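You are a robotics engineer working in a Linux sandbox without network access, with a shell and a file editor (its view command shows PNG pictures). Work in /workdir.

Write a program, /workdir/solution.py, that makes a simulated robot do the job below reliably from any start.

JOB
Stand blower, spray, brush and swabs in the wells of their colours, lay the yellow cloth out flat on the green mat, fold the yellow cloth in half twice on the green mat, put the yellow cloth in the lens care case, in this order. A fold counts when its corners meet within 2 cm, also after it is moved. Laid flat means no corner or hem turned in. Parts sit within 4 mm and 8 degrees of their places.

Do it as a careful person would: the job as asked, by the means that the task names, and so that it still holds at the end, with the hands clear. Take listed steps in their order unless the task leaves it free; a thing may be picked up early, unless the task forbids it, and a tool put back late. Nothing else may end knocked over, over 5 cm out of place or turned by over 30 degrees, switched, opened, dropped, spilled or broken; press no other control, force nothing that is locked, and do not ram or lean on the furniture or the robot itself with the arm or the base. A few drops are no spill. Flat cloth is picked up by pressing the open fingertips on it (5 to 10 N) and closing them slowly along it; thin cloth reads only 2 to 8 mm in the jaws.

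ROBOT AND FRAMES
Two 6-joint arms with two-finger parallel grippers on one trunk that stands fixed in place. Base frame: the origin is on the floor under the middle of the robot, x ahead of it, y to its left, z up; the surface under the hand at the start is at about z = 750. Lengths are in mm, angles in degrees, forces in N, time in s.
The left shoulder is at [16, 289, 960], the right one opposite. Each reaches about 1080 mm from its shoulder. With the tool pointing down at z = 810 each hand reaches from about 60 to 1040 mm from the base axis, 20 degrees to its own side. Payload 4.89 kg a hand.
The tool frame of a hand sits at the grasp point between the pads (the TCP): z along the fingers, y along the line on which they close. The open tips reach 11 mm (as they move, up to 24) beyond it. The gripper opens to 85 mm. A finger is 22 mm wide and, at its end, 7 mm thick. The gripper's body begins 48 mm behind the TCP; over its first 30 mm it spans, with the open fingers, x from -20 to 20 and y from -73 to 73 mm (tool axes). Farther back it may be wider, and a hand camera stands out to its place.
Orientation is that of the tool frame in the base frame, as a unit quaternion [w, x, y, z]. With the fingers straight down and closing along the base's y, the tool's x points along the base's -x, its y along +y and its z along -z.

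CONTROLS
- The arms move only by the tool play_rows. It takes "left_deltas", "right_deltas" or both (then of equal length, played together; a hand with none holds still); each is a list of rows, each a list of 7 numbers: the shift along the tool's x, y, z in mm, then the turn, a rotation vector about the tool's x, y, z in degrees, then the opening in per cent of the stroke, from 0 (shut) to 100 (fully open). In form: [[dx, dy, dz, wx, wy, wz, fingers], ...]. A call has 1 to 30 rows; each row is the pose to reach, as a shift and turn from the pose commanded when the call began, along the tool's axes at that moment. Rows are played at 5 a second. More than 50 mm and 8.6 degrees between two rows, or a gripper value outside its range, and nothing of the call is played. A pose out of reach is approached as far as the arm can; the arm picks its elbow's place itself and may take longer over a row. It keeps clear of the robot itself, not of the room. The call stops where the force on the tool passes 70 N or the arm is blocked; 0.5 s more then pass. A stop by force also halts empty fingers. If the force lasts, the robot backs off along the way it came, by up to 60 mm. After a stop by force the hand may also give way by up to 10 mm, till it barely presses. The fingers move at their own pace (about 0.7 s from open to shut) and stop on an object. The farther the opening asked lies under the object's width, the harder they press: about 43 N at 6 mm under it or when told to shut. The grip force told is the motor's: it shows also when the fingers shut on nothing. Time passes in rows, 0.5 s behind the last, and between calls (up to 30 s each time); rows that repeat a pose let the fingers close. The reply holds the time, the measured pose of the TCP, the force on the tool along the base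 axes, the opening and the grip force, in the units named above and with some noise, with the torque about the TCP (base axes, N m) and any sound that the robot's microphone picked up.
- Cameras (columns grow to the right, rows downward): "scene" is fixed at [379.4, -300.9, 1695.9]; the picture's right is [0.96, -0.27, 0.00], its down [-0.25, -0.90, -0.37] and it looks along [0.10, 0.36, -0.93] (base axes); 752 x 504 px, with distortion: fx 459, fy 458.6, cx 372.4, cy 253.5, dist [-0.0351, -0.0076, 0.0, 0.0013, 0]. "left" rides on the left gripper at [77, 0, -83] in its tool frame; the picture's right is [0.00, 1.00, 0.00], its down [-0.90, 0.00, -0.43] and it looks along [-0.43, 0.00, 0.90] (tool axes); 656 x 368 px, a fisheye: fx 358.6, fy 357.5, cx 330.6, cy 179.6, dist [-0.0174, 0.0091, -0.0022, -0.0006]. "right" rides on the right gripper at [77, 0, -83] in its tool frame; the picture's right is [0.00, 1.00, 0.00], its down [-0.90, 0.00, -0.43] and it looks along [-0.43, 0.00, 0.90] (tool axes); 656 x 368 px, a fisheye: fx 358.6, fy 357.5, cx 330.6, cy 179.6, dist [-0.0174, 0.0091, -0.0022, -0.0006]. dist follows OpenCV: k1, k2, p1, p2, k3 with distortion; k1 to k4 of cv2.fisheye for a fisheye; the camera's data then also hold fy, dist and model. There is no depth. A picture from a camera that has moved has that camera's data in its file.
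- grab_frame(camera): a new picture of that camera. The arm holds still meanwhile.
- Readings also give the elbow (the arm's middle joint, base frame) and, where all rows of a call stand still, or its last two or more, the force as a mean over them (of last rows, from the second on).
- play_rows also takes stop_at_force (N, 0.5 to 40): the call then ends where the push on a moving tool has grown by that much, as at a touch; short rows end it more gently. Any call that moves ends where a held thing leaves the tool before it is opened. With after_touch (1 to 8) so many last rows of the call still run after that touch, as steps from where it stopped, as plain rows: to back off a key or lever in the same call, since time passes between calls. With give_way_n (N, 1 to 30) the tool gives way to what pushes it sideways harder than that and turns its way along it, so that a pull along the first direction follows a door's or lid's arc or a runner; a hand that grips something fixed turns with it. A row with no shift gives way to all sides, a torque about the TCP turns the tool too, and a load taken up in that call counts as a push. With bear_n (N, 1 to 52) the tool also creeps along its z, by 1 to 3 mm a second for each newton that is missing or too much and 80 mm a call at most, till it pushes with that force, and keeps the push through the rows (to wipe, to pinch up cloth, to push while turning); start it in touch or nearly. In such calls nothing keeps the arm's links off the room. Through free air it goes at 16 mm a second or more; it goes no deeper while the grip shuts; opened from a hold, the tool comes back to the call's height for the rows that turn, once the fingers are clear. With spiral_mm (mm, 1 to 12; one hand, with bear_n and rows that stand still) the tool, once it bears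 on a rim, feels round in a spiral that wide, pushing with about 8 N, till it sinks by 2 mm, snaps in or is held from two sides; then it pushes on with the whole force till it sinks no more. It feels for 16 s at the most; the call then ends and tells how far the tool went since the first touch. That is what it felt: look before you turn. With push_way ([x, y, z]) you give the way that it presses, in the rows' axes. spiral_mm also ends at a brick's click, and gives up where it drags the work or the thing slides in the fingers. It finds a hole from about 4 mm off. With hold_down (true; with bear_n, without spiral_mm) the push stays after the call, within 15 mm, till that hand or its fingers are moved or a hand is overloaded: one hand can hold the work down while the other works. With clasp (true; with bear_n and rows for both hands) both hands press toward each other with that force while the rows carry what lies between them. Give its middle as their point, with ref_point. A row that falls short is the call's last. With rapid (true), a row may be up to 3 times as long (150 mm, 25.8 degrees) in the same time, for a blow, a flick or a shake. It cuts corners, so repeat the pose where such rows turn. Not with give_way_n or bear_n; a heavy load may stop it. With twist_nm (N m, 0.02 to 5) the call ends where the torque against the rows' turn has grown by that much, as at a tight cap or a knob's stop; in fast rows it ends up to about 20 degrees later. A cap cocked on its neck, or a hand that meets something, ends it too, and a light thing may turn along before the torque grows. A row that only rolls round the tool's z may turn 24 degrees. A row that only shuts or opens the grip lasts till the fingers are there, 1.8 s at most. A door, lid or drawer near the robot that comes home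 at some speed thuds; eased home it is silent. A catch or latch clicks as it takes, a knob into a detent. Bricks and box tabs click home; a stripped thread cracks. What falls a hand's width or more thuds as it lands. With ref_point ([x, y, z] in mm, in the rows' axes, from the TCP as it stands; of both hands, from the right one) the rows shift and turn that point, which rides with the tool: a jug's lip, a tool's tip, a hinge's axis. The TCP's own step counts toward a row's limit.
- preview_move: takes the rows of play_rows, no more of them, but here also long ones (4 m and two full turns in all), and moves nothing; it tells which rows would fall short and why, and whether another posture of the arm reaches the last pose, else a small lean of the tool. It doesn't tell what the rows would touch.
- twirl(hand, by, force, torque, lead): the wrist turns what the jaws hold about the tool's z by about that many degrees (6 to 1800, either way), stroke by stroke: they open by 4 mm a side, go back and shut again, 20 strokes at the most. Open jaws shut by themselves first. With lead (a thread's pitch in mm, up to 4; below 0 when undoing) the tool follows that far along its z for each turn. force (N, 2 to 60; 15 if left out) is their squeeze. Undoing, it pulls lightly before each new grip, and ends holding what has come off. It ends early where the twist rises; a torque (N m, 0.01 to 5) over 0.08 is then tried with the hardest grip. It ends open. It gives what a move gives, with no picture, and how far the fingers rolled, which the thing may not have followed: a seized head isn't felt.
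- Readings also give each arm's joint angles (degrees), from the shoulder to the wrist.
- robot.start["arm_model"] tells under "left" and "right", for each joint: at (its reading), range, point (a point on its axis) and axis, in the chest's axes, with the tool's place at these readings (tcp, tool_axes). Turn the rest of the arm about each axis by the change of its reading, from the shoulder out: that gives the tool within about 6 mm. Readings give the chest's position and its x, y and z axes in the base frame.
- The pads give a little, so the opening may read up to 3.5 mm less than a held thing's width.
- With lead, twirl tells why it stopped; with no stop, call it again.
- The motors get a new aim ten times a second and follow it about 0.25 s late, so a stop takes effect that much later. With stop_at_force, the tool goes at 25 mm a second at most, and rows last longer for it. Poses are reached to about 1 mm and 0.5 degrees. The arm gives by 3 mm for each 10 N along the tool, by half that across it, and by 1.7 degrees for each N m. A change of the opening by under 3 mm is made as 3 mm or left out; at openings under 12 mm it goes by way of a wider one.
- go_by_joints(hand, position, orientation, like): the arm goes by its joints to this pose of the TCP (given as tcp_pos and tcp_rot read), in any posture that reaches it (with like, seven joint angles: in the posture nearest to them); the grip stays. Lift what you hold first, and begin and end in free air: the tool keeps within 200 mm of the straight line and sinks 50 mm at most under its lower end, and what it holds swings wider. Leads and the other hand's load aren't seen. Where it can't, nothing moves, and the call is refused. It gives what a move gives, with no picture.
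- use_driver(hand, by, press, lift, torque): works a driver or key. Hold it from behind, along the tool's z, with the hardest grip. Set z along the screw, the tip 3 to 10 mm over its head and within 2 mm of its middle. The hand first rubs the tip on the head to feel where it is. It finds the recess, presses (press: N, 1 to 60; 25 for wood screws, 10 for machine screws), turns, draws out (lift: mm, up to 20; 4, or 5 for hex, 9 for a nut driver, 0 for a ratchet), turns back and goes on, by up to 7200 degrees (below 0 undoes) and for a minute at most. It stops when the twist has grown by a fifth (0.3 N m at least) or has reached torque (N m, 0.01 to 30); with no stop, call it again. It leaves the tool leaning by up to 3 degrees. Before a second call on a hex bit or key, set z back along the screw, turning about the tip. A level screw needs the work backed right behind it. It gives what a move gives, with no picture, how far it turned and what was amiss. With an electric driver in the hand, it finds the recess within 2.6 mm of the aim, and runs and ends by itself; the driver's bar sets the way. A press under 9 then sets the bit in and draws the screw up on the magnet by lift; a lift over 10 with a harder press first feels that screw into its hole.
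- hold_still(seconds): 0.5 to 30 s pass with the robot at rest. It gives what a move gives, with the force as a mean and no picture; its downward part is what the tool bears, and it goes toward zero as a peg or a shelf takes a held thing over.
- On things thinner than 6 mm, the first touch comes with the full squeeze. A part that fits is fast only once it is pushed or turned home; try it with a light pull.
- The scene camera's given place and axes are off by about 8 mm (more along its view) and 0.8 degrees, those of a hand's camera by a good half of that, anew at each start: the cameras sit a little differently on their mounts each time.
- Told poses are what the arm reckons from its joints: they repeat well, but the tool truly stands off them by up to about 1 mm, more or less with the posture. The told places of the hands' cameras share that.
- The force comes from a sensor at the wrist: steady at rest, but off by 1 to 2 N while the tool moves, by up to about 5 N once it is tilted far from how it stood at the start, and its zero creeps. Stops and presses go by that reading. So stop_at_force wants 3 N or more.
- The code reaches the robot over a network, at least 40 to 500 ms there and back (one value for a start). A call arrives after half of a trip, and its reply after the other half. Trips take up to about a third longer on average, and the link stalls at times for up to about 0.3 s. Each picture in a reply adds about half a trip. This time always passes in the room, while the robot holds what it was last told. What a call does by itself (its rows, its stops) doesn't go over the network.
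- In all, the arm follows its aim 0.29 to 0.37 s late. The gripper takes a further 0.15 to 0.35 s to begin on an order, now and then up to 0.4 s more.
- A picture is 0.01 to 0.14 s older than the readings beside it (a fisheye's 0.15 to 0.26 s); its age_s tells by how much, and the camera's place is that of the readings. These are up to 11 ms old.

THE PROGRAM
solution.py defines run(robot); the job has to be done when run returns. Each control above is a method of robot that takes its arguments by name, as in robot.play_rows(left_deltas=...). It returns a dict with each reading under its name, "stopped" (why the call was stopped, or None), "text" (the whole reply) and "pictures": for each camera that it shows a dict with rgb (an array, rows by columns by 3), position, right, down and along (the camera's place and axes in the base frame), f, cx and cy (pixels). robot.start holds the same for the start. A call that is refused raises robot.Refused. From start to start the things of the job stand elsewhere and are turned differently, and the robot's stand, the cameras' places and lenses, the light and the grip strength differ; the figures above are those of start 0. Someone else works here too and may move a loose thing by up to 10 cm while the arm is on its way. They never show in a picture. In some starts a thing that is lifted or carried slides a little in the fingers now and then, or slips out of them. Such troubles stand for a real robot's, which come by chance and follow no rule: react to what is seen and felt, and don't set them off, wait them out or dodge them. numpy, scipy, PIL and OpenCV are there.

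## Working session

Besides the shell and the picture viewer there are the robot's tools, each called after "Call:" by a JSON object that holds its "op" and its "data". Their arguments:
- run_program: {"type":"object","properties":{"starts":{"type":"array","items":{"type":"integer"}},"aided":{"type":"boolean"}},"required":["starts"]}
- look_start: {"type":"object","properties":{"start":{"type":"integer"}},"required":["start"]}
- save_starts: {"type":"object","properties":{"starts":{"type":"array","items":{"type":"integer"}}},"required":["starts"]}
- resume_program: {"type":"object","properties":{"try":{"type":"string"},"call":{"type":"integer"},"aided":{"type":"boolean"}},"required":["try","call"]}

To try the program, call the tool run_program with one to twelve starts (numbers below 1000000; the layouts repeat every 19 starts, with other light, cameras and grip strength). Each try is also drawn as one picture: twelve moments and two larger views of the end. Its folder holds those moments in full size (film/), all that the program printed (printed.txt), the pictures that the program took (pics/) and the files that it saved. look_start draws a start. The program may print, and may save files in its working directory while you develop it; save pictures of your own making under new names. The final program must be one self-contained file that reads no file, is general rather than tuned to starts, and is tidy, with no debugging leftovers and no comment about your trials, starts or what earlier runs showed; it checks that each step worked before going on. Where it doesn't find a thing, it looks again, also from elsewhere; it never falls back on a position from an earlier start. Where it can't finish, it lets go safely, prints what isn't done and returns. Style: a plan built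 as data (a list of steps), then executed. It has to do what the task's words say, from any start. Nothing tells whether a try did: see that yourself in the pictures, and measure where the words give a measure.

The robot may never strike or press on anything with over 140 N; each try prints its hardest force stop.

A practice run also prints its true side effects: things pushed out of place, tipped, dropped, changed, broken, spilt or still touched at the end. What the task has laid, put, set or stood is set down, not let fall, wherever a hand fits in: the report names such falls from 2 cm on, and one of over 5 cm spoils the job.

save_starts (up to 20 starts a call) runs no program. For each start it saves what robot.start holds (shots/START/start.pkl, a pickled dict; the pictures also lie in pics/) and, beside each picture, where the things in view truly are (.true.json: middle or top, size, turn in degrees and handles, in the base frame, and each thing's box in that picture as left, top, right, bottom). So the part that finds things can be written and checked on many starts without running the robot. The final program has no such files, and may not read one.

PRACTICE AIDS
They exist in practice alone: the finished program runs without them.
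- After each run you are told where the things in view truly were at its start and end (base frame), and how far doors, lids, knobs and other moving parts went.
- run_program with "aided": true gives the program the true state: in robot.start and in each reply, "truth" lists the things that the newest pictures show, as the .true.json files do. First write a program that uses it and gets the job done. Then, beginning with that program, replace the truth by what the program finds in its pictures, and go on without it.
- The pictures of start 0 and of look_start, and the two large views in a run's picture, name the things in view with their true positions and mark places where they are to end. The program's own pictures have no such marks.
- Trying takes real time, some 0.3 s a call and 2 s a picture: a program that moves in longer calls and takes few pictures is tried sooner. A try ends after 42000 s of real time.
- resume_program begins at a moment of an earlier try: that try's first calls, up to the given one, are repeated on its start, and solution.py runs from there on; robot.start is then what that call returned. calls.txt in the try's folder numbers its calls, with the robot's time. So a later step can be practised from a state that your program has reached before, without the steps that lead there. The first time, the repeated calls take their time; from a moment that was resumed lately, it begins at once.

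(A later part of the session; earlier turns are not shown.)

```bash
cd /workdir; ls; ls dev dev/src; wc -l dev/src/*.py; cat dev/e28.py
```

```text
dev
pics
plotl.py
runs
shots
solution.py
start0
summ.py
summ.txt
truth.py
dev:
a1.py
a2.py
a3.py
a4.py
a5.py
a6.py
a7.py
base0.py
cl0.py
cm.py
counter
crop.py
cz.py
devhooks.py
ds.py
e1.py
e10.py
e11.py
e12.py
e13.py
e14.py
e15.py
e16.py
e17.py
e18.py
e19.py
e2.py
e20.py
e21.py
e22.py
e23.py
e24.py
e25.py
e26.py
e27.py
e28.py
e3.py
e4.py
e5.py
e6.py
e7.py
e8.py
e9.py
it.py
lg.sh
lib.py
lib0.py
mk.sh
mock.py
mont.py
mounts5.pkl
old_50_cloth_017.py
pv.py
sh.sh
src
src_022
src_023
src_024
src_025
src_036
src_038
vis0.py
x0.py
x1.py
z.py

dev/src:
10_camera.py
20_vision.py
30_motion.py
40_items.py
50_cloth.py
90_main.py
   219 dev/src/10_camera.py
   541 dev/src/20_vision.py
   182 dev/src/30_motion.py
   614 dev/src/40_items.py
   655 dev/src/50_cloth.py
    56 dev/src/90_main.py
  2267 total
B = lambda stroke, contact, lean, order='both': dict(kind='B', stroke=stroke, contact=contact, lean=lean, order=order)
A = dict(kind='A', lean=25)
F = dict(kind='F', lean=25, contact=-4)
TABLE = {
 171: [B(12, 4, 25), B(15, 4, 25)], 172: [B(12, 4, 25), A], 173: [B(12, 4, 25), F], 175: [B(15, 4, 25), A],
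 176: [B(15, 5, 25), F], 178: [B(9, 3, 25), B(14, 4, 25)], 179: [B(9, 3, 32), B(14, 4, 32)], 181: [B(12, 4, 32), F],
 183: [B(12, 4, 25, 'right'), A], 184: [B(15, 4, 32), B(10, 3, 25)], 186: [B(12, 3, 25, 'right'), B(15, 4, 25)], 188: [B(18, 6, 25), B(12, 4, 25)],
}
class Late(BaseException): pass
_play = Rig.play
def _timed(s, rows, options):
    if time.time() - T0 > 3700: raise Late
    return _play(s, rows, options)
Rig.play = _timed
def lens(oc): return np.sort(norm(oc - np.roll(oc, -1, 0))).round() if oc is not None else np.zeros(4)
def hem_seen(view, near, across):
    plan = Plan(view, near, 50, MAT_Z + 1.5, 0.5)
    offsets = plan.xy[yellow_patch(plan)] - near
    aside = cross(across, offsets)
    found = [(offsets[np.abs(aside - t) < 1] @ across).min(initial=25) for t in (-26, -23, -20, 20, 23, 26)]
    note('HEM', np.array(found))
    return near + across * max(np.median(found[:3]), np.median(found[3:]))
def bare_lower_hem(rig, hem, across, stroke):
    touch_down(rig, {'right': Pose(at(hem + across * 43, CLEAR_Z), heading(across) - 90, 54.0)}, 7)
    pressed = rig.aim['right']
    rig.go('right', *[pressed._replace(pos=pressed.pos + at(across * stroke * k / 4, 0), gap=pressed.gap - stroke * k / 2) for k in (1, 2)], hold=2, bear_n=7)
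    spy(rig, 'right'); spy(rig, 'left'); ct('rucked')
    rig.go('right', rig.changed('right', 30), step=15)
def look_at_hem(rig, grip, hem, across):
    rig.go('right', backed(standing(grip, grip.pos, MAT_Z), 55), hold=2)
    return hem_seen(rig.view('right'), hem, across)
def tent(rig, across, rise):
    low = rig.aim['left']
    rig.go('left', standing(low, tip_of(low)[:2] - across * (112 - np.sqrt(112 ** 2 - rise ** 2)), MAT_Z + rise), step=10, hold=1)
def take(b, v):
    rig = b.rig; more = 11 * unit(v['lean'])[0]
    fold, hem = crease_ends(b.cloth); across = unit(heading(fold - hem)); note('ENDS', fold, hem, v)
    grips_at = lambda hem, contact: facing(fold - across * (5 + more), hem + across * (contact + more), 40., v['lean'])
    grips = grips_at(hem, 6); still_there(b, grips)
    if v['kind'] == 'B':
        bare_lower_hem(rig, hem, across, v['stroke'])
        hem = look_at_hem(rig, grips['right'], hem, across); ct('bared')
        grips = grips_at(hem, v['contact'])
        if v['order'] == 'both':
            touch_down(rig, grips, 7); spy(rig, 'right'); ct('pressed'); ok = shut_on_cloth(rig, HANDS, 7)
        else:
            touch_down(rig, {'right': grips['right']}, 7); spy(rig, 'right'); ct('pressed'); ok = shut_on_cloth(rig, ['right'], 7); spy(rig, 'right'); ct('right pinched')
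            touch_down(rig, {'left': grips['left']}, 7); ok = shut_on_cloth(rig, ['left'], 7) and ok
    elif v['kind'] == 'A':
        touch_down(rig, grips, 7); ok = shut_on_cloth(rig, ['left'], 7); tent(rig, across, 60); spy(rig, 'right'); ct('tent')
        rig.go('right', rig.aim['right'], hold=3, bear_n=7); ok = shut_on_cloth(rig, ['right'], 7) and ok
    else:
        touch_down(rig, {'left': grips['left']}, 7); ok = shut_on_cloth(rig, ['left'], 7); tent(rig, across, 60)
        hem = look_at_hem(rig, grips['right'], hem, across); ct('tent')
        touch_down(rig, {'right': grips_at(hem, v['contact'])['right']}, 7); spy(rig, 'right'); ct('pressed'); ok = shut_on_cloth(rig, ['right'], 7) and ok
    rig.settle(*HANDS); spy(rig, 'left'); spy(rig, 'right'); sides = lens(ct('hem pinched')); note('SIDES', ok, sides, [rig.width(h) for h in HANDS])
    return ok and sides[3] - sides[2] < 16 and sides[3] < 226
def taut(rig, leans):
    fold, hem = (tip_of(rig.aim[hand]) for hand in HANDS); across = unit(heading(fold - hem))
    def holding(span):
        return {hand: with_tips_at(rig.changed(hand, lean=across * lean), at(fold[:2] - across * back, MAT_Z + 70))
                for hand, lean, back in (('left', leans[0], 0), ('right', leans[1], span))}
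    rig.move(together(holding(norm(fold - hem))), step=15, hold=1); spy(rig, 'right'); ct('lifted')
    rig.move(together(holding(norm(fold - hem) + 36)), step=2, stop_at_force=3)
    span = norm(tip_of(rig.aim['left']) - tip_of(rig.aim['right'])) - 2
    rig.move(together(holding(span)))
    note('TAUT2', norm(fold - hem), span, [rig.width(h) for h in HANDS]); spy(rig, 'left'); spy(rig, 'right'); ct('taut')
def iron(b, strip):
    rig = b.rig; along = unit(strip.angle + 90); half = strip.size[1] / 2
    grips = facing(strip.middle + along * (half - 33), strip.middle - along * (half - 33), 64., 20)
    touch_down(rig, grips, 7); stroke = CLOTH_SIDE / 2 - half + 10
    rig.move({h: [rig.changed(h, pos=rig.aim[h].pos + at(along * OUTWARD[h] * stroke, 0))] for h in HANDS}, step=3, hold=1, bear_n=7)
    rig.move({h: [rig.changed(h, 45)] for h in HANDS}, step=20)
def fold2(b, variants):
    rig = b.rig
    for k, v in enumerate(variants):
        good = take(b, v)
        if good or k == len(variants) - 1 and all(rig.pinches(h) for h in HANDS): break
        if v['kind'] != 'B': rig.go('left', standing(rig.aim['left'], tip_of(rig.aim['left'])[:2] + unit(b.cloth.angle) * 17, MAT_Z + 14), step=10)
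        release(rig, HANDS, 40); see_cloth(b, b.cloth.middle); note('GAPS put back', gaps(ct('back')), b.cloth.size)
        iron(b, b.cloth); see_cloth(b, b.cloth.middle); note('GAPS ironed', gaps(ct('ironed')), b.cloth.size)
        if not is_strip(b.cloth): raise Spoiled
    else: raise Spoiled
    taut(rig, (-v['lean'], v['lean']) if v['kind'] == 'B' else (-23, 2) if v['kind'] == 'F' else (-23, 12))
    middle = b.on_mat(-25, HOME_Y)
    packet = drape(b, 0, middle, 17, V['roll'])
    b.own_corners = [middle - turned([CLOTH_SIDE / 4] * 2, b.mat.angle)]
    note('GAPS fold2', gaps(ct('fold2')), packet.size, packet.area / packet.size.prod()); peer(b)
    if not is_packet(packet): raise Spoiled
def run(robot):
    global FLAT_ROUNDS
    b = Bench(Spy(robot)); variants = TABLE[START]; V.update(tol1=[20, 22], tol2=35, roll=25, flip=3, peer=True); FLAT_ROUNDS = 8
    try:
        survey(b); make_room(b)
        for cycle in range(2):
            try:
                try: lay_flat(b)
                except Trouble as e:
                    note('NOT FLAT', e)
                    if not is_flat(see_cloth(b, b.cloth.middle), 14): continue
                save_state(b, f'flat{cycle}'); fold_once(b); save_state(b, f'strip{cycle}')
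                fold2(b, variants); save_state(b, f'packet{cycle}')
                pack(b); note('PACKED'); save_state(b, f'tray{cycle}'); break
            except (Spoiled, Slipped, Blocked, Trouble, robot.Refused) as e:
                note('SETBACK', repr(e), traceback.format_exc()[-300:])
                if time.time() - T0 > 2400: break
                if not isinstance(e, Spoiled): give_up_hold(b)
    except Late: note('LATE')
    except BaseException: note(traceback.format_exc()); print('exception')
```

```bash
cd /workdir; cat dev/src/50_cloth.py
```

```text
# ---------------------------------------------------------------- handling cloth

TABLE_EDGE = MAT_SIZE[0] / 2 + 6     # from the middle of the mat
HOME_Y = -14.0
FLAT_ROUNDS = 16
TWO_LAYERS = 3.0     # what the jaws read at least when they pinch two layers
# The way of the fingertips, ahead and up in shares of the hanging length, on which cloth lies down without a kink.
TRAIL = np.array([(0, 1), (0.3, 0.87), (0.5, 0.74), (0.77, 0.5), (0.95, 0.26), (1.03, 0.1)])


class Spoiled(Exception):
    """The cloth is out of shape and has to be laid out anew."""


def cloth_home(bench):
    return bench.on_mat(0, HOME_Y)


def search_cloth(bench):
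    """Roughly where the cloth is, from views of the whole work place."""
    plans = [Plan(view, bench.mat.middle, 650, TABLE_Z + 10, 5.0) for view in bench.overview()]
    patch = largest_patch(np.any([is_colour(p.rgb, 'yellow') & p.seen for p in plans], axis=0))
    if patch.sum() < 120:
        raise Trouble('the yellow cloth is not in sight')
    return plans[0].xy[patch].mean(axis=0)


def see_cloth(bench, near):
    """The cloth from above: with both hands' cameras where both arms reach, else with the nearer one."""
    rig = bench.rig
    for attempt, height in enumerate((1200, 1320, 1250, 1350)):
        near = search_cloth(bench) if attempt == 2 else near
        poses = {hand: camera_over(near + [0, OUTWARD[hand] * 130], height, 0.0, 0.3 * (height - TABLE_Z)) for hand in HANDS}
        if all(rig.reaches(hand, pose) for hand, pose in poses.items()) and norm(near - bench.mat.middle) < 170:
            rig.move({hand: rig.over(hand, pose, CLEAR_Z) for hand, pose in poses.items()}, hold=2)
            views = [rig.view(hand) for hand in HANDS]
        else:
            hand = HANDS[int(near[1] < 0)]
            bench.park(other(hand))
            views = [bench.look_at(hand, near, height)]
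        level = CASE_FLOOR_Z if in_case(bench, near) else MAT_Z
        cloth = find_cloth(views, near, level)
        if cloth:
            bench.cloth = cloth
            note_cloth(cloth)
            return cloth
        part = find_cloth(views[:1], near, level, whole=False)
        near = part.middle if part else near
    raise Trouble('the yellow cloth cannot be seen as a whole')


def tip_of(pose):
    return pose.pos + tip_reach(pose.gap) * rotation(pose).apply([0, 0, 1])


def with_tips_at(pose, place):
    return pose._replace(pos=pose.pos + place - tip_of(pose))


def standing(pose, xy, level):
    """A pose shifted so that its fingertips are over a place, with their lowest corner at a level."""
    axes = rotation(pose).as_matrix()
    middle = level + np.abs(axes[2, :2]) @ [11, pose.gap / 2 + 7]
    return pose._replace(pos=at(xy, middle) - tip_reach(pose.gap) * axes[:, 2])


def touch_down(rig, grips, force, level=MAT_Z):
    """Presses open fingertips on the cloth, at the grips' places."""
    touches = {hand: standing(grip, grip.pos, level) for hand, grip in grips.items()}
    height = min(CLEAR_Z, *(rig.aim[hand].pos[2] for hand in grips))
    rig.move({hand: [*rig.over(hand, backed(pose, 45), height), backed(pose, 25), backed(pose, 7)]
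              for hand, pose in touches.items()}, hold=1)
    rig.move({hand: [rig.aim[hand]] for hand in grips}, hold=5, bear_n=force)


def shut_on_cloth(rig, hands, force):
    """Shuts the pressing fingers slowly and lifts them a little; True if each hand has cloth."""
    try:
        rig.move({hand: [rig.changed(hand, 0.02 * share, gap=rig.aim[hand].gap * (1 - share)) for share in (0.25, 0.5, 0.75, 1)]
                  for hand in hands}, hold=1, bear_n=force)
        pressed = [rig.width(hand) for hand in hands]
        rig.move({hand: [rig.changed(hand, 14)] for hand in hands}, hold=2)
    except Slipped:
        return False
    note('PINCH', pressed, [rig.width(hand) for hand in hands])
    return all(rig.pinches(hand) for hand in hands)


def pinch(rig, grips, level=MAT_Z):
    touch_down(rig, grips, 7, level)
    if shut_on_cloth(rig, grips, 7):
        return True
    release(rig, grips, 40, level)
    return False


def release(rig, hands, gap, level=MAT_Z, height=3):
    """Lets cloth go with the fingertips at a small height over it, and draws back."""
    rig.move({hand: [standing(rig.aim[hand], tip_of(rig.aim[hand]), level + height)] for hand in hands}, step=15)
    rig.move({hand: [rig.changed(hand, gap=gap)] for hand in hands}, hold=2)
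    rig.move({hand: [backed(rig.aim[hand], 25), backed(rig.aim[hand], 70)] for hand in hands}, step=25)


def give_up_hold(bench):
    """After a slip or a stop: lays on the mat what a hand still holds, and clears the hands."""
    rig = bench.rig
    for hand in HANDS:
        rig.sync(hand)
    holders = [hand for hand in HANDS if rig.pinches(hand)][:1]
    with contextlib.suppress(Slipped, Blocked):
        for hand in holders:
            free = other(hand)
            rig.go(free, rig.changed(free, gap=30.0), hold=2)
            rig.go(free, rig.changed(free, pos=rig.aim[free].pos + [0, OUTWARD[free] * 60, 30]), step=20)
            bench.park(free)
            over_mat = rig.changed(hand, pos=at(bench.on_mat(-60, 0), 1030), lean=(0.0, 0.0))
            rig.go(hand, *rig.over(hand, over_mat, 1030), over_mat._replace(pos=at(bench.on_mat(70, 0), 800)), step=30)
            release(rig, [hand], 40)
            return
    clear_hands(bench)


def together(*stations):
    """Paths for each hand from a row of poses for all of them."""
    return {hand: [station[hand] for station in stations] for hand in stations[0]}


# ---------------------------------------------------------------- laying the cloth flat

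def free_grip(bench, xy, gap, *later):
    """A hand and a pose to pinch at a place, from which it also reaches some later places."""
    rig = bench.rig
    options = [(hand, Pose(at(xy, CLEAR_Z), yaw, gap)) for hand in HANDS for yaw in (0.0, 45.0, -45.0, 90.0, -90.0)]
    options = [(hand, pose) for hand, pose in options
               if all(rig.reaches(hand, pose._replace(pos=at(p, CLEAR_Z))) for p in (xy, *later))]
    if not options:
        raise Trouble('the yellow cloth is out of reach')
    return max(options, key=lambda o: min(hand_clearance(bench, xy, o[1].yaw), 30) - 0.01 * abs(o[1].yaw)
               + 0.001 * OUTWARD[o[0]] * xy[1])


def inside_point(cloth, way, depth=22):
    """The place well inside the outline that lies farthest along a direction."""
    contour = cloth.outline.astype(np.float32)
    places = cloth.middle + grid((180, 4), (180, 4))
    depths = np.array([cv2.pointPolygonTest(contour, place, True) for place in places.tolist()])
    places = places[depths >= min(depth, depths.max())]
    return places[(places @ way).argmax()]


def tow(bench, cloth):
    """Draws the cloth by its leading end on to the middle of the mat."""
    rig = bench.rig
    shift = cloth_home(bench) - cloth.outline.mean(axis=0)
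    xy = inside_point(cloth, shift)
    hand, grip = free_grip(bench, xy, 44.0, xy + shift)
    bench.park(other(hand))
    if not pinch(rig, {hand: grip}):
        return cloth.middle
    rig.go(hand, rig.changed(hand, pos=at(xy + shift * 0.1, 800)), rig.changed(hand, pos=at(xy + shift, 795)), step=20)
    release(rig, [hand], 50)
    return cloth_home(bench)


def hang_out(bench, cloth, choice):
    """Lifts the cloth by one place so that it falls open, and trails it on to the mat."""
    rig = bench.rig
    tray = on_case(bench.case, TRAY_MIDDLE)
    places = [corner.tip + unit(corner.inward) * 22 for corner in sorted(cloth.corners, key=trueness, reverse=True)]
    places = [xy for xy in places if abs(box_distance(xy, tray, TRAY_SIZE, bench.case.angle)) > 28]
    xy = places[choice % len(places)] if places else inside_point(cloth, tray - cloth.middle, 45)
    start, end = bench.on_mat(-20, -170), bench.on_mat(-20, 110)
    hand, grip = free_grip(bench, xy, 36.0, start, end)
    bench.park(other(hand))
    if not pinch(rig, {hand: grip}, CASE_FLOOR_Z if in_case(bench, xy) else MAT_Z):
        return cloth.middle
    bench.own_corners = []
    stations = [(xy, 1130), (start, 1130), (start, 1080), (end, 800)]
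    rig.go(hand, *[rig.changed(hand, pos=at(*station)) for station in stations], step=25)
    release(rig, [hand], 42)
    return cloth_home(bench)


def trueness(corner):
    """How likely a pointed place is one of the cloth's own corners, not the end of a fold."""
    return np.exp(-((corner.angle - 85) / 45) ** 2) / (1 + max(corner.rise - 0.5, 0) / 3)


def hem_grips(bench, first, second, lay):
    """Grips on the two ends of a hem that will lead along the heading `lay`, and the turn that this takes."""
    outward = heading(second.tip - first.tip) - 90
    turn = wrap(lay - outward)
    ends = dict(zip(HANDS, (second, first) if unit(lay)[0] > 0 else (first, second)))
    grips = {}
    for hand, corner in ends.items():
        square = outward + (135 if corner is first else -135)
        skew = np.clip(wrap(corner.inward - square), -22, 22)
        depth = 21 if corner.angle > 65 else 30
        grips[hand] = Pose(at(corner.tip + unit(corner.inward) * depth, CLEAR_Z),
                           bench.mat.angle - 90 * OUTWARD[hand] - turn + skew, 34.0)
    apart = norm(grips['left'].pos - grips['right'].pos)
    fits = abs(turn) < 115 and apart > 115 and all(bench.rig.reaches(hand, grip) for hand, grip in grips.items())
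    return (grips, turn) if fits else None


def waviness(line):
    """How much a line turns in all, either way."""
    steps = np.diff(line[5:-5:6], axis=0)
    return np.abs(wrap(np.diff([heading(step) for step in steps]))).sum()


def best_hem(bench, cloth, tried):
    """The grips, turn and laying direction for the two corners that most likely end one hem."""
    options = []
    for first, second in itertools.permutations(cloth.corners, 2):
        chord = second.tip - first.tip
        if norm(chord) > CLOTH_SIDE + 14:
            continue
        edge = cloth.outline.take(first.index + np.arange((second.index - first.index) % len(cloth.outline)), axis=0, mode='wrap')
        skews = [wrap(first.inward - heading(chord) - 45), wrap(second.inward - heading(chord) - 135)]
        merit = (trueness(first) + trueness(second) + 0.25 * ramp(norm(chord), 150, 240) + 0.15 * ramp(norm(chord), 228, 240)
                 - np.abs(skews).sum() / 340 - min(waviness(edge), 400) / 300
                 - sum(norm(first.tip - a) + norm(second.tip - b) < 70 for a, b in tried))
        for way, cost in ((0, 0.0), (180, 0.1)):
            lay = bench.mat.angle + way
            if found := hem_grips(bench, first, second, lay):
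                options.append((merit - cost - abs(found[1]) / 1500, *found, lay, (first.tip, second.tip)))
    note('hems', [(round(float(o[0]), 2), int(o[2]), int(o[3]), np.int32(o[4]).tolist()) for o in sorted(options, key=lambda o: -o[0])[:4]])
    return max(options, key=lambda option: option[0], default=None)


def spread(bench, grips, turn, lay):
    """Lifts the pinched hem, draws it taut and trails the cloth out over the mat, a little too far."""
    rig = bench.rig
    home, way, bench.own_corners = cloth_home(bench), unit(lay), []
    begin = {hand: rig.aim[hand] for hand in HANDS}
    middle, span = (begin['left'].pos + begin['right'].pos)[:2] / 2, norm(begin['left'].pos - begin['right'].pos)
    across = bench.mat.angle + 90

    def holding(xy, z, apart, share=1.0):
        side = unit(across - turn * (1 - share)) * apart / 2
        return {hand: Pose(at(xy + OUTWARD[hand] * side, z),
                           share * (across - 90 - 90 * OUTWARD[hand]) + (1 - share) * begin[hand].yaw, 0.0) for hand in HANDS}

    hanging, slack = home - way * 60, np.clip(span - 8, 150, 195)
    rig.move(together(*[holding(middle + (hanging - middle) * k, 830 + 240 * k, span + (slack - span) * k, k)
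                        for k in np.linspace(0, 1, 7)]), step=35, hold=1)
    rig.move(together(holding(hanging, 1070, 330)), step=4, stop_at_force=3)
    span = norm(rig.pos('left') - rig.pos('right')) - 3
    note('TAUT', span, rig.width('left'), rig.width('right'), 'lay', lay)
    if not all(rig.pinches(hand) for hand in HANDS):
        raise Slipped('the yellow cloth')
    end = home + way * 118
    if way[0] > 0:
        back = home - way * (TABLE_EDGE + 19)
        stations = [(hanging, 1070), (back, 1060), (back, 830), (back + way * 40, 800), (end - way * 30, 797)]
    else:
        back = home - way * 125
        while not all(rig.reaches(hand, pose) for hand, pose in holding(back, 1030, span).items()):
            back = back + way * 10
        stations = [(back, 1030), *[(back + way * ahead, MAT_Z + 24 + rise) for ahead, rise in TRAIL[:-1] * 212]]
    rig.move(together(*[holding(xy, z, span) for xy, z in stations], holding(end, 788, span)), step=25)
    release(rig, HANDS, 44, height=10)
    bench.ridge = int(np.sign(way[0]))


def smooth(bench, cloth):
    """Draws the cloth to the middle of the mat, away from the hem that was held, so that the ridge there is pulled flat."""
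    rig, lead = bench.rig, -bench.ridge
    grips, ends = {}, {}
    for hand in HANDS:
        corner = corner_of(cloth, lead, OUTWARD[hand])
        shift = bench.on_mat(lead * 132, OUTWARD[hand] * CLOTH_SIDE / 2 + HOME_Y) - corner
        shift[0] = lead * np.clip(lead * shift[0], 14, 28)
        shift[1] = np.clip(shift[1], -abs(shift[0]) / 2, abs(shift[0]) / 2)
        place = corner - turned([lead * 14, OUTWARD[hand] * 28], cloth.angle)
        grips[hand], ends[hand] = Pose(at(place, CLEAR_Z), cloth.angle, 24.0), place + shift
        note('DRAW', hand, corner, shift)
    touch_down(rig, grips, 7)
    rig.move({hand: [rig.changed(hand, pos=at(ends[hand], rig.aim[hand].pos[2]))] for hand in HANDS}, step=2.5, hold=1, bear_n=7)
    rig.move({hand: [rig.changed(hand, 45)] for hand in HANDS}, step=20)


def curled_corners(cloth):
    """The corners of an open cloth's rectangle that its outline falls short of."""
    tips = [box_corner(cloth, x, y) for x in (-1, 1) for y in (-1, 1)]
    return [tip for tip in tips if is_open(cloth) and not is_square(cloth, tip) and norm(cloth.outline - tip).min() < 26]


def dab(bench, cloth, tip):
    """Strokes a corner that stands up outward and presses it down."""
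    rig, inward = bench.rig, heading(cloth.middle - tip)
    hand = HANDS[int(tip[1] < cloth.middle[1])]
    bench.park(other(hand))
    yaw = max(rig.yaws(hand, tip, inward + 90), key=lambda yaw: min(hand_clearance(bench, tip, yaw), 30))
    start, end = (standing(Pose(None, yaw, 0.0), tip + unit(inward) * depth, MAT_Z + rise) for depth, rise in ((44, 8), (11, 5)))
    rig.go(hand, *rig.over(hand, backed(start, 30), CLEAR_Z))
    rig.go(hand, start, end, step=10, hold=1)
    rig.go(hand, end, hold=4, bear_n=4)
    note('DAB', rig.pos(hand), rig.force(hand))
    rig.go(hand, rig.changed(hand, 45), step=20)


def is_spread(cloth):
    tips = np.array([c.tip for c in cloth.corners if abs(c.angle - 90) < 28]).reshape(-1, 2)
    return len(tips) >= 3 and cloth.size.min() > 205 and cloth.size.max() < 270 and cloth.area > 0.8 * CLOTH_SIDE ** 2
< truncated lines 309-345 >
... cloth = cloth._replace(corners=own or cloth.corners)
        try:
            if in_case(bench, cloth.middle):
                near = hang_out(bench, cloth, attempt)
            elif norm(cloth.outline.mean(axis=0) - near) > 110:
                near = tow(bench, cloth)
            elif to_smooth and (draws > 1 or not curled):
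                draws, stale = draws - 1, stale - 1
                smooth(bench, cloth)
            elif curled:
                dabs, stale = dabs - 1, stale - 1
                for tip in curled:
                    dab(bench, cloth, tip)
            elif (stale < 4 or is_spread(cloth)) and (hem := best_hem(bench, cloth, tried)):
                _, grips, turn, lay, ends = hem
                tried = tried[-1:] + [ends]
                if pinch(bench.rig, grips):
                    spread(bench, grips, turn, lay)
                    tried, draws, dabs = [], 2, 1
            else:
                near, stale, widest = hang_out(bench, cloth, attempt), 0, 0.0
        except (Slipped, Blocked) as mishap:
            note('MISHAP', mishap)
            give_up_hold(bench)
    raise Trouble('the yellow cloth does not lie flat')


# ---------------------------------------------------------------- folding

def box_corner(cloth, x, y):
    return cloth.middle + turned(cloth.size / 2 * [x, y], cloth.angle)


def corner_of(cloth, x, y):
    """The outline's corner by a corner of its rectangle."""
    corner = corner_near(cloth, box_corner(cloth, x, y), 22)
    return corner.tip if corner else box_corner(cloth, x, y)


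def edge_along(cloth, start, way):
    """Where a line from a place inside the cloth crosses its outline."""
    offsets = cloth.outline - start
    ahead = offsets[(offsets @ way > 0) & (np.abs(cross(way, offsets)) < 9)] @ way
    if not len(ahead):
        raise Spoiled
    return start + way * np.median(ahead)


def is_strip(cloth):
    return (np.abs(cloth.size - [CLOTH_SIDE / 2, CLOTH_SIDE]) < V['tol1']).all() and cloth.area > 0.88 * cloth.size.prod()


def is_packet(cloth):
    return (np.abs(cloth.size - CLOTH_SIDE / 2) < V['tol2']).all() and cloth.area > 0.85 * cloth.size.prod()


def still_there(bench, grips):
    """Goes over some grips and looks whether the cloth's outline is where it was last seen; gives the last view if so."""
    rig, cloth = bench.rig, bench.cloth
    rig.move({hand: rig.over(hand, backed(standing(grip, grip.pos, MAT_Z), 130), CLEAR_Z) for hand, grip in grips.items()}, hold=2)
    for hand, grip in grips.items():
        plan = Plan(rig.view(hand), grip.pos, 110, MAT_Z + 2, 2.0)
        inside = np.zeros(plan.seen.shape, np.uint8)
        cv2.fillPoly(inside, [np.int32((cloth.outline - plan.origin)[:, ::-1] / plan.step)], 1)
        differs = np.where(inside, is_colour(plan.rgb, 'green'), is_colour(plan.rgb, 'yellow')) & plan.seen
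        differs = ndimage.binary_opening(differs, np.ones((7, 7)))
        note('differs', differs.sum() * 4)
        if differs.sum() * plan.step ** 2 > 600:
            return None
    return plan.view


def facing(left, right, gap, lean):
    """Grips on the two ends of a line, closing across it, with the cameras outward and the fingers leaning inward."""
    side = heading(left - right)
    return {hand: Pose(at(xy, CLEAR_Z), side - 90 - 90 * OUTWARD[hand], gap, -OUTWARD[hand] * unit(side) * lean)
            for hand, xy in zip(HANDS, (left, right))}


def drape(bench, slant, middle, low, roll):
    """Lifts what both hands pinch till it hangs in half, lowers it past the table's edge and draws it on to the mat."""
    rig = bench.rig
    begin = {hand: rig.aim[hand] for hand in HANDS}
    left, right = (tip_of(begin[hand])[:2] for hand in HANDS)
    turn, square = heading(left - right) - 90, bench.mat.angle

    def holding(xy, rise, angle, roll=0.0):
        swing = Rot.from_rotvec(at(unit(angle + 90), 0) * roll, degrees=True) * Rot.from_euler('z', angle - turn, degrees=True)
        half = unit(angle + 90) * norm(left - right) / 2
        return {hand: with_tips_at(pose_at(pose.pos, swing * rotation(pose), pose), at(xy + OUTWARD[hand] * half, MAT_Z + rise))
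                for hand, pose in begin.items()}

    end = middle + unit(square + slant) * 44
    run = (end - bench.on_mat(25 - TABLE_EDGE, 0)) @ unit(square) / unit(slant / 2)[0]
    bend = end - unit(square + slant / 2) * run
    out = bend - unit(square) * 65
    rig.move(together(holding((left + right) / 2, 135, turn), holding(out, 135, square)), step=22, hold=2)
    note('GAPS hanging', gaps(ct('hanging')), [rig.width(h) for h in HANDS])
    if not all(rig.pinches(hand) for hand in HANDS):
        raise Slipped('the yellow cloth')
    arc = [holding(bend + unit(square + slant * share / 2) * run * share, low, square + slant * share, roll * share)
           for share in np.linspace(0, 1, 5)]
    rig.move(together(holding(out, low, square), *arc), step=13, hold=1)
    spy(rig, 'right'); note('GAPS held', gaps(ct('held')), [rig.width(h) for h in HANDS])
    release(rig, HANDS, 16, height=low * 0.65)
    return see_cloth(bench, middle)


def fold_once(bench):
    """Drapes the cloth from the middles of its side hems and lays it slanted, so that both arms reach across it."""
    for gap in (40.0, 46.0, 52.0, 42.0):
        cloth = bench.cloth
        if not is_flat(cloth, 14):
            raise Spoiled
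        middles = []
        for hand in HANDS:
            near, far = (corner_of(cloth, x, OUTWARD[hand]) for x in (-1, 1))
            ahead = bench.ridge * (CLOTH_SIDE - norm(far - near)) / 2
            middles.append((near + far) / 2 + turned([ahead, -OUTWARD[hand] * 16], cloth.angle))
        grips = facing(*middles, gap, 0)
        note('MIDDLES', middles)
        if still_there(bench, grips) and pinch(bench.rig, grips):
            break
        see_cloth(bench, cloth.middle)
    else:
        raise Spoiled
    middle, slant = bench.on_mat(0, -4), 35
    strip = drape(bench, slant, middle, 10, 0)
    bench.own_corners = [middle + turned([-CLOTH_SIDE / 4, y * CLOTH_SIDE / 2], bench.mat.angle + slant) for y in (-1, 1)]
    note('GAPS fold1', gaps(ct('fold1')), strip.size, strip.angle, strip.area / strip.size.prod())
    if not is_strip(strip):
        raise Spoiled


def crease_ends(strip):
    """The places on the strip's fold and on its hem between which it is folded again."""
    left, right = corner_of(strip, -1, 1), corner_of(strip, -1, -1)
    angle = heading(left - right) - 90
    middle = (left + right) / 2 + unit(angle) * 60
    return edge_along(strip, middle, unit(angle)), edge_along(strip, middle, -unit(angle))


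def take_strip(rig, grips):
    """Lifts the fold into a tent, which raises the lower hem too, and pinches both hems under its ridge."""
    if not pinch(rig, {'left': grips['left']}):
        return False
    low = rig.aim['left']
    across = unit(heading(grips['left'].pos - grips['right'].pos))
    for rise, deeper in ((60, 0), (66, 3), (72, 6)):
        back = 112 - np.sqrt(112 ** 2 - rise ** 2)
        rig.go('left', standing(low, tip_of(low)[:2] - across * back, MAT_Z + rise), step=10, hold=1)
        if pinch(rig, {'right': grips['right']._replace(pos=grips['right'].pos + at(across * deeper, 0))}):
            spy(rig, 'right'); ct('hem pinched')
            if rig.width('right') > TWO_LAYERS:
                return True
            release(rig, ['right'], 40)
    rig.go('left', low, step=10)
    release(rig, ['left'], 40)
    return False


def draw_taut(rig):
    """Brings the pinched crease level and stretches it."""
    fold, hem = (tip_of(rig.aim[hand]) for hand in HANDS)
    across = unit(heading(fold - hem))

    def holding(span):
        return {hand: with_tips_at(rig.changed(hand, lean=across * lean), at(fold[:2] - across * back, MAT_Z + 70))
                for hand, lean, back in (('left', -23, 0), ('right', 2, span))}

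    rig.move(together(holding(norm(fold - hem))), step=10, hold=1)
    rig.move(together(holding(norm(fold - hem) + 36)), step=2, stop_at_force=3)
    span = norm(tip_of(rig.aim['left']) - tip_of(rig.aim['right'])) - 2
    rig.move(together(holding(span)))
    note('TAUT2', norm(fold - hem), span, [rig.width(h) for h in HANDS]); spy(rig, 'right'); ct('taut')


def fold_again(bench):
    """Drapes the strip from the middles of its fold and of its hems."""
    for gap, inside in ((40.0, 15), (44.0, 17), (48.0, 14), (40.0, 19)):
        strip = bench.cloth
        if not is_strip(strip):
            raise Spoiled
        fold, hem = crease_ends(strip)
        across = unit(heading(fold - hem))
        grips = facing(fold - across * inside, hem + across * 16, gap, 25)
        note('ENDS', fold, hem)
        if still_there(bench, grips) and take_strip(bench.rig, grips):
            break
        see_cloth(bench, strip.middle)
    else:
        raise Spoiled
    draw_taut(bench.rig)
    middle = bench.on_mat(-25, HOME_Y)
    packet = drape(bench, 0, middle, 17, V['roll'])
    bench.own_corners = [middle - turned([CLOTH_SIDE / 4] * 2, bench.mat.angle)]
    note('GAPS fold2', gaps(ct('fold2')), packet.size, packet.area / packet.size.prod()); peer(bench)
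    if not is_packet(packet):
        raise Spoiled


# ---------------------------------------------------------------- packing

# Balls round the gripper and its camera, in the tool's axes: x, y, z, radius.
HAND_BALLS = np.array([(0, 25, -10, 14), (0, -25, -10, 14), (0, 48, -58, 24), (0, -48, -58, 24),
                       (0, 0, -105, 48), (0, 0, -165, 48), (77, 0, -92, 32)], float)


def hand_room(bench, pose):
    """The room between a hand in any pose and the things that stand about."""
    balls = pose.pos + rotation(pose).apply(HAND_BALLS[:, :3])
    return min((np.min(np.hypot(np.maximum(norm(balls[:, :2] - place) - radius, 0), np.maximum(balls[:, 2] - top, 0)) - HAND_BALLS[:, 3])
                for place, radius, top in obstacles(bench)), default=100.0)


def tray_path(bench, way, roll):
    """Poses that comb the hanging packet over a wall of the tray and trail it out inside, along a heading."""
    wall = on_case(bench.case, TRAY_MIDDLE) - unit(way) * TRAY_SIZE[0] / 2
    yaw = wrap(way + roll, bench.rig.bearing('left', wall))
    return [standing(Pose(None, yaw, 0.0), wall + unit(way) * ahead, CASE_FLOOR_Z + rise)
            for ahead, rise in ((-26, 222), (-26, 104), (0, 102), (30, 96), (55, 78), (72, 55), (90, 32), (144, 14))]


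def tray_way(bench):
    """The heading and the roll of the left hand with which the packet is best laid in the tray."""
    options = []
    for way, roll in itertools.product(wrap(bench.case.angle + np.array([0, 90, 180]), 20), (-90, 90)):
        path = tray_path(bench, way, roll)
        if all(bench.rig.reaches('left', pose) for pose in path):
            room = min(hand_room(bench, pose) for pose in path)
            options.append((min(room, 20) - 0.08 * abs(way - 20) - 0.02 * abs(path[0].yaw) - V['flip'] * roll / 90, way, roll))
    note('ways', np.round(options).tolist())
    if not options:
        raise Trouble('the lens care case is out of reach')
    return max(options)[1:]


def fold_seen(view, near, outward):
    """The middle of the packet's thick fold, from a view along it."""
    plan = Plan(view, near, 50, MAT_Z + 9)
    offsets = plan.xy[yellow_patch(plan)] - near
    aside = cross(outward, offsets)
    return near + outward * np.median([(offsets[np.abs(aside - t) < 1] @ outward).max(initial=-20) for t in range(-14, 15, 4)])


def scoop(rig, hand, pin, outward):
    """Takes a fold with all its layers: one finger pins the cloth inside it, the other rolls it up and gets under it."""
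    def rocked(gap, rock):
        pose = Pose(np.zeros(3), heading(outward) - 90, gap, outward * rock)
        return with_tips_at(pose, pin + at(outward * unit(rock)[0], unit(rock)[1]) * (max(gap, 3) / 2 + 7))

    first = rocked(32.0, -8)
    rig.go(hand, backed(first, 25), backed(first, 5), step=20, hold=1)
    rig.go(hand, rig.aim[hand], hold=5, bear_n=6)
    pin = pin + UP * (rig.aim[hand].pos[2] - first.pos[2])
    with contextlib.suppress(Slipped):
        for stage in ([(26, -9), (20, -10), (20, -10)], [(20, 5), (17, 20), (14, 35)], [(11.9, 33), (11.9, 0)], [(0, 0)]):
            rig.go(hand, *[rocked(*station) for station in stage], hold=1, bear_n=6)
        rig.go(hand, rig.changed(hand, 12), hold=2)
    note('SCOOP', rig.width(hand), pin); spy(rig, hand); ct('scooped')
    return rig.aim[hand].gap < 7 and rig.width(hand) > TWO_LAYERS


def pack(bench):
    """Takes the packet by the middle of its last fold and trails it into the tray."""
    rig, hand = bench.rig, 'left'
    bench.park(other(hand))
    locate_case(bench, hand)
    tray_way(bench)
    for inside in (29, 31, 27, 33):
        packet = bench.cloth
        if not is_packet(packet):
            raise Spoiled
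        bench.park(other(hand))
        outward = unit(packet.angle)
        edge = edge_along(packet, packet.middle, outward)
        if view := still_there(bench, {hand: Pose(at(edge + unit(packet.angle + 90) * 25, CLEAR_Z), packet.angle - 90, 32.0)}):
            note('CREASE', edge, fold_seen(view, edge, outward))
            if scoop(rig, hand, at(fold_seen(view, edge, outward) - outward * inside, MAT_Z + 7), outward):
                break
            release(rig, [hand], 30, height=6)
        see_cloth(bench, packet.middle)
    else:
        raise Spoiled
    begin, bench.busy = rig.aim[hand]._replace(lean=(0.0, 0.0)), hand
    rig.go(hand, *[standing(begin, begin.pos[:2] - outward * back, MAT_Z + rise) for back, rise in ((5, 35), (30, 90), (45, 225))],
           step=20, hold=1)
    spy(rig, hand); note('GAPS hang', gaps(ct('hang')), rig.width(hand))
    for looks in (True, False):
        way, roll = tray_way(bench)
        path = tray_path(bench, way, roll)
        rig.go(hand, path[0], step=25, hold=2)
        if looks:
            bench.case = find_case([rig.view(hand), rig.view('scene')], bench.case.middle, 130) or bench.case
    rig.go(hand, path[1], step=20, hold=1)
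    rig.go(hand, *path[2:], step=12, hold=1); spy(rig, hand); note('GAPS laid', gaps(ct('laid')), rig.force(hand), rig.width(hand), way, roll)
    bench.busy = None
    release(rig, [hand], 16, CASE_FLOOR_Z, 8)
    bench.own_corners = [on_case(bench.case, TRAY_MIDDLE) + turned([-CLOTH_SIDE / 4, np.sign(roll) * CLOTH_SIDE / 4], way)]
    check_packed(bench)


def check_packed(bench):
    bench.park('right')
    tray = on_case(bench.case, TRAY_MIDDLE)
    view = bench.look_at('left', tray, 1080)
    case = locate_case(bench, 'left', view)
    bench.cloth = packet = find_cloth([view], tray, CASE_FLOOR_Z) or see_cloth(bench, tray)
    note_cloth(packet); note('GAPS tray', gaps(ct('tray')), packet.size, packet.area / packet.size.prod())
    if not is_packet(packet) or box_distance(packet.outline, on_case(case, TRAY_MIDDLE), TRAY_SIZE, case.angle).max() > 0:
        raise Spoiled
```

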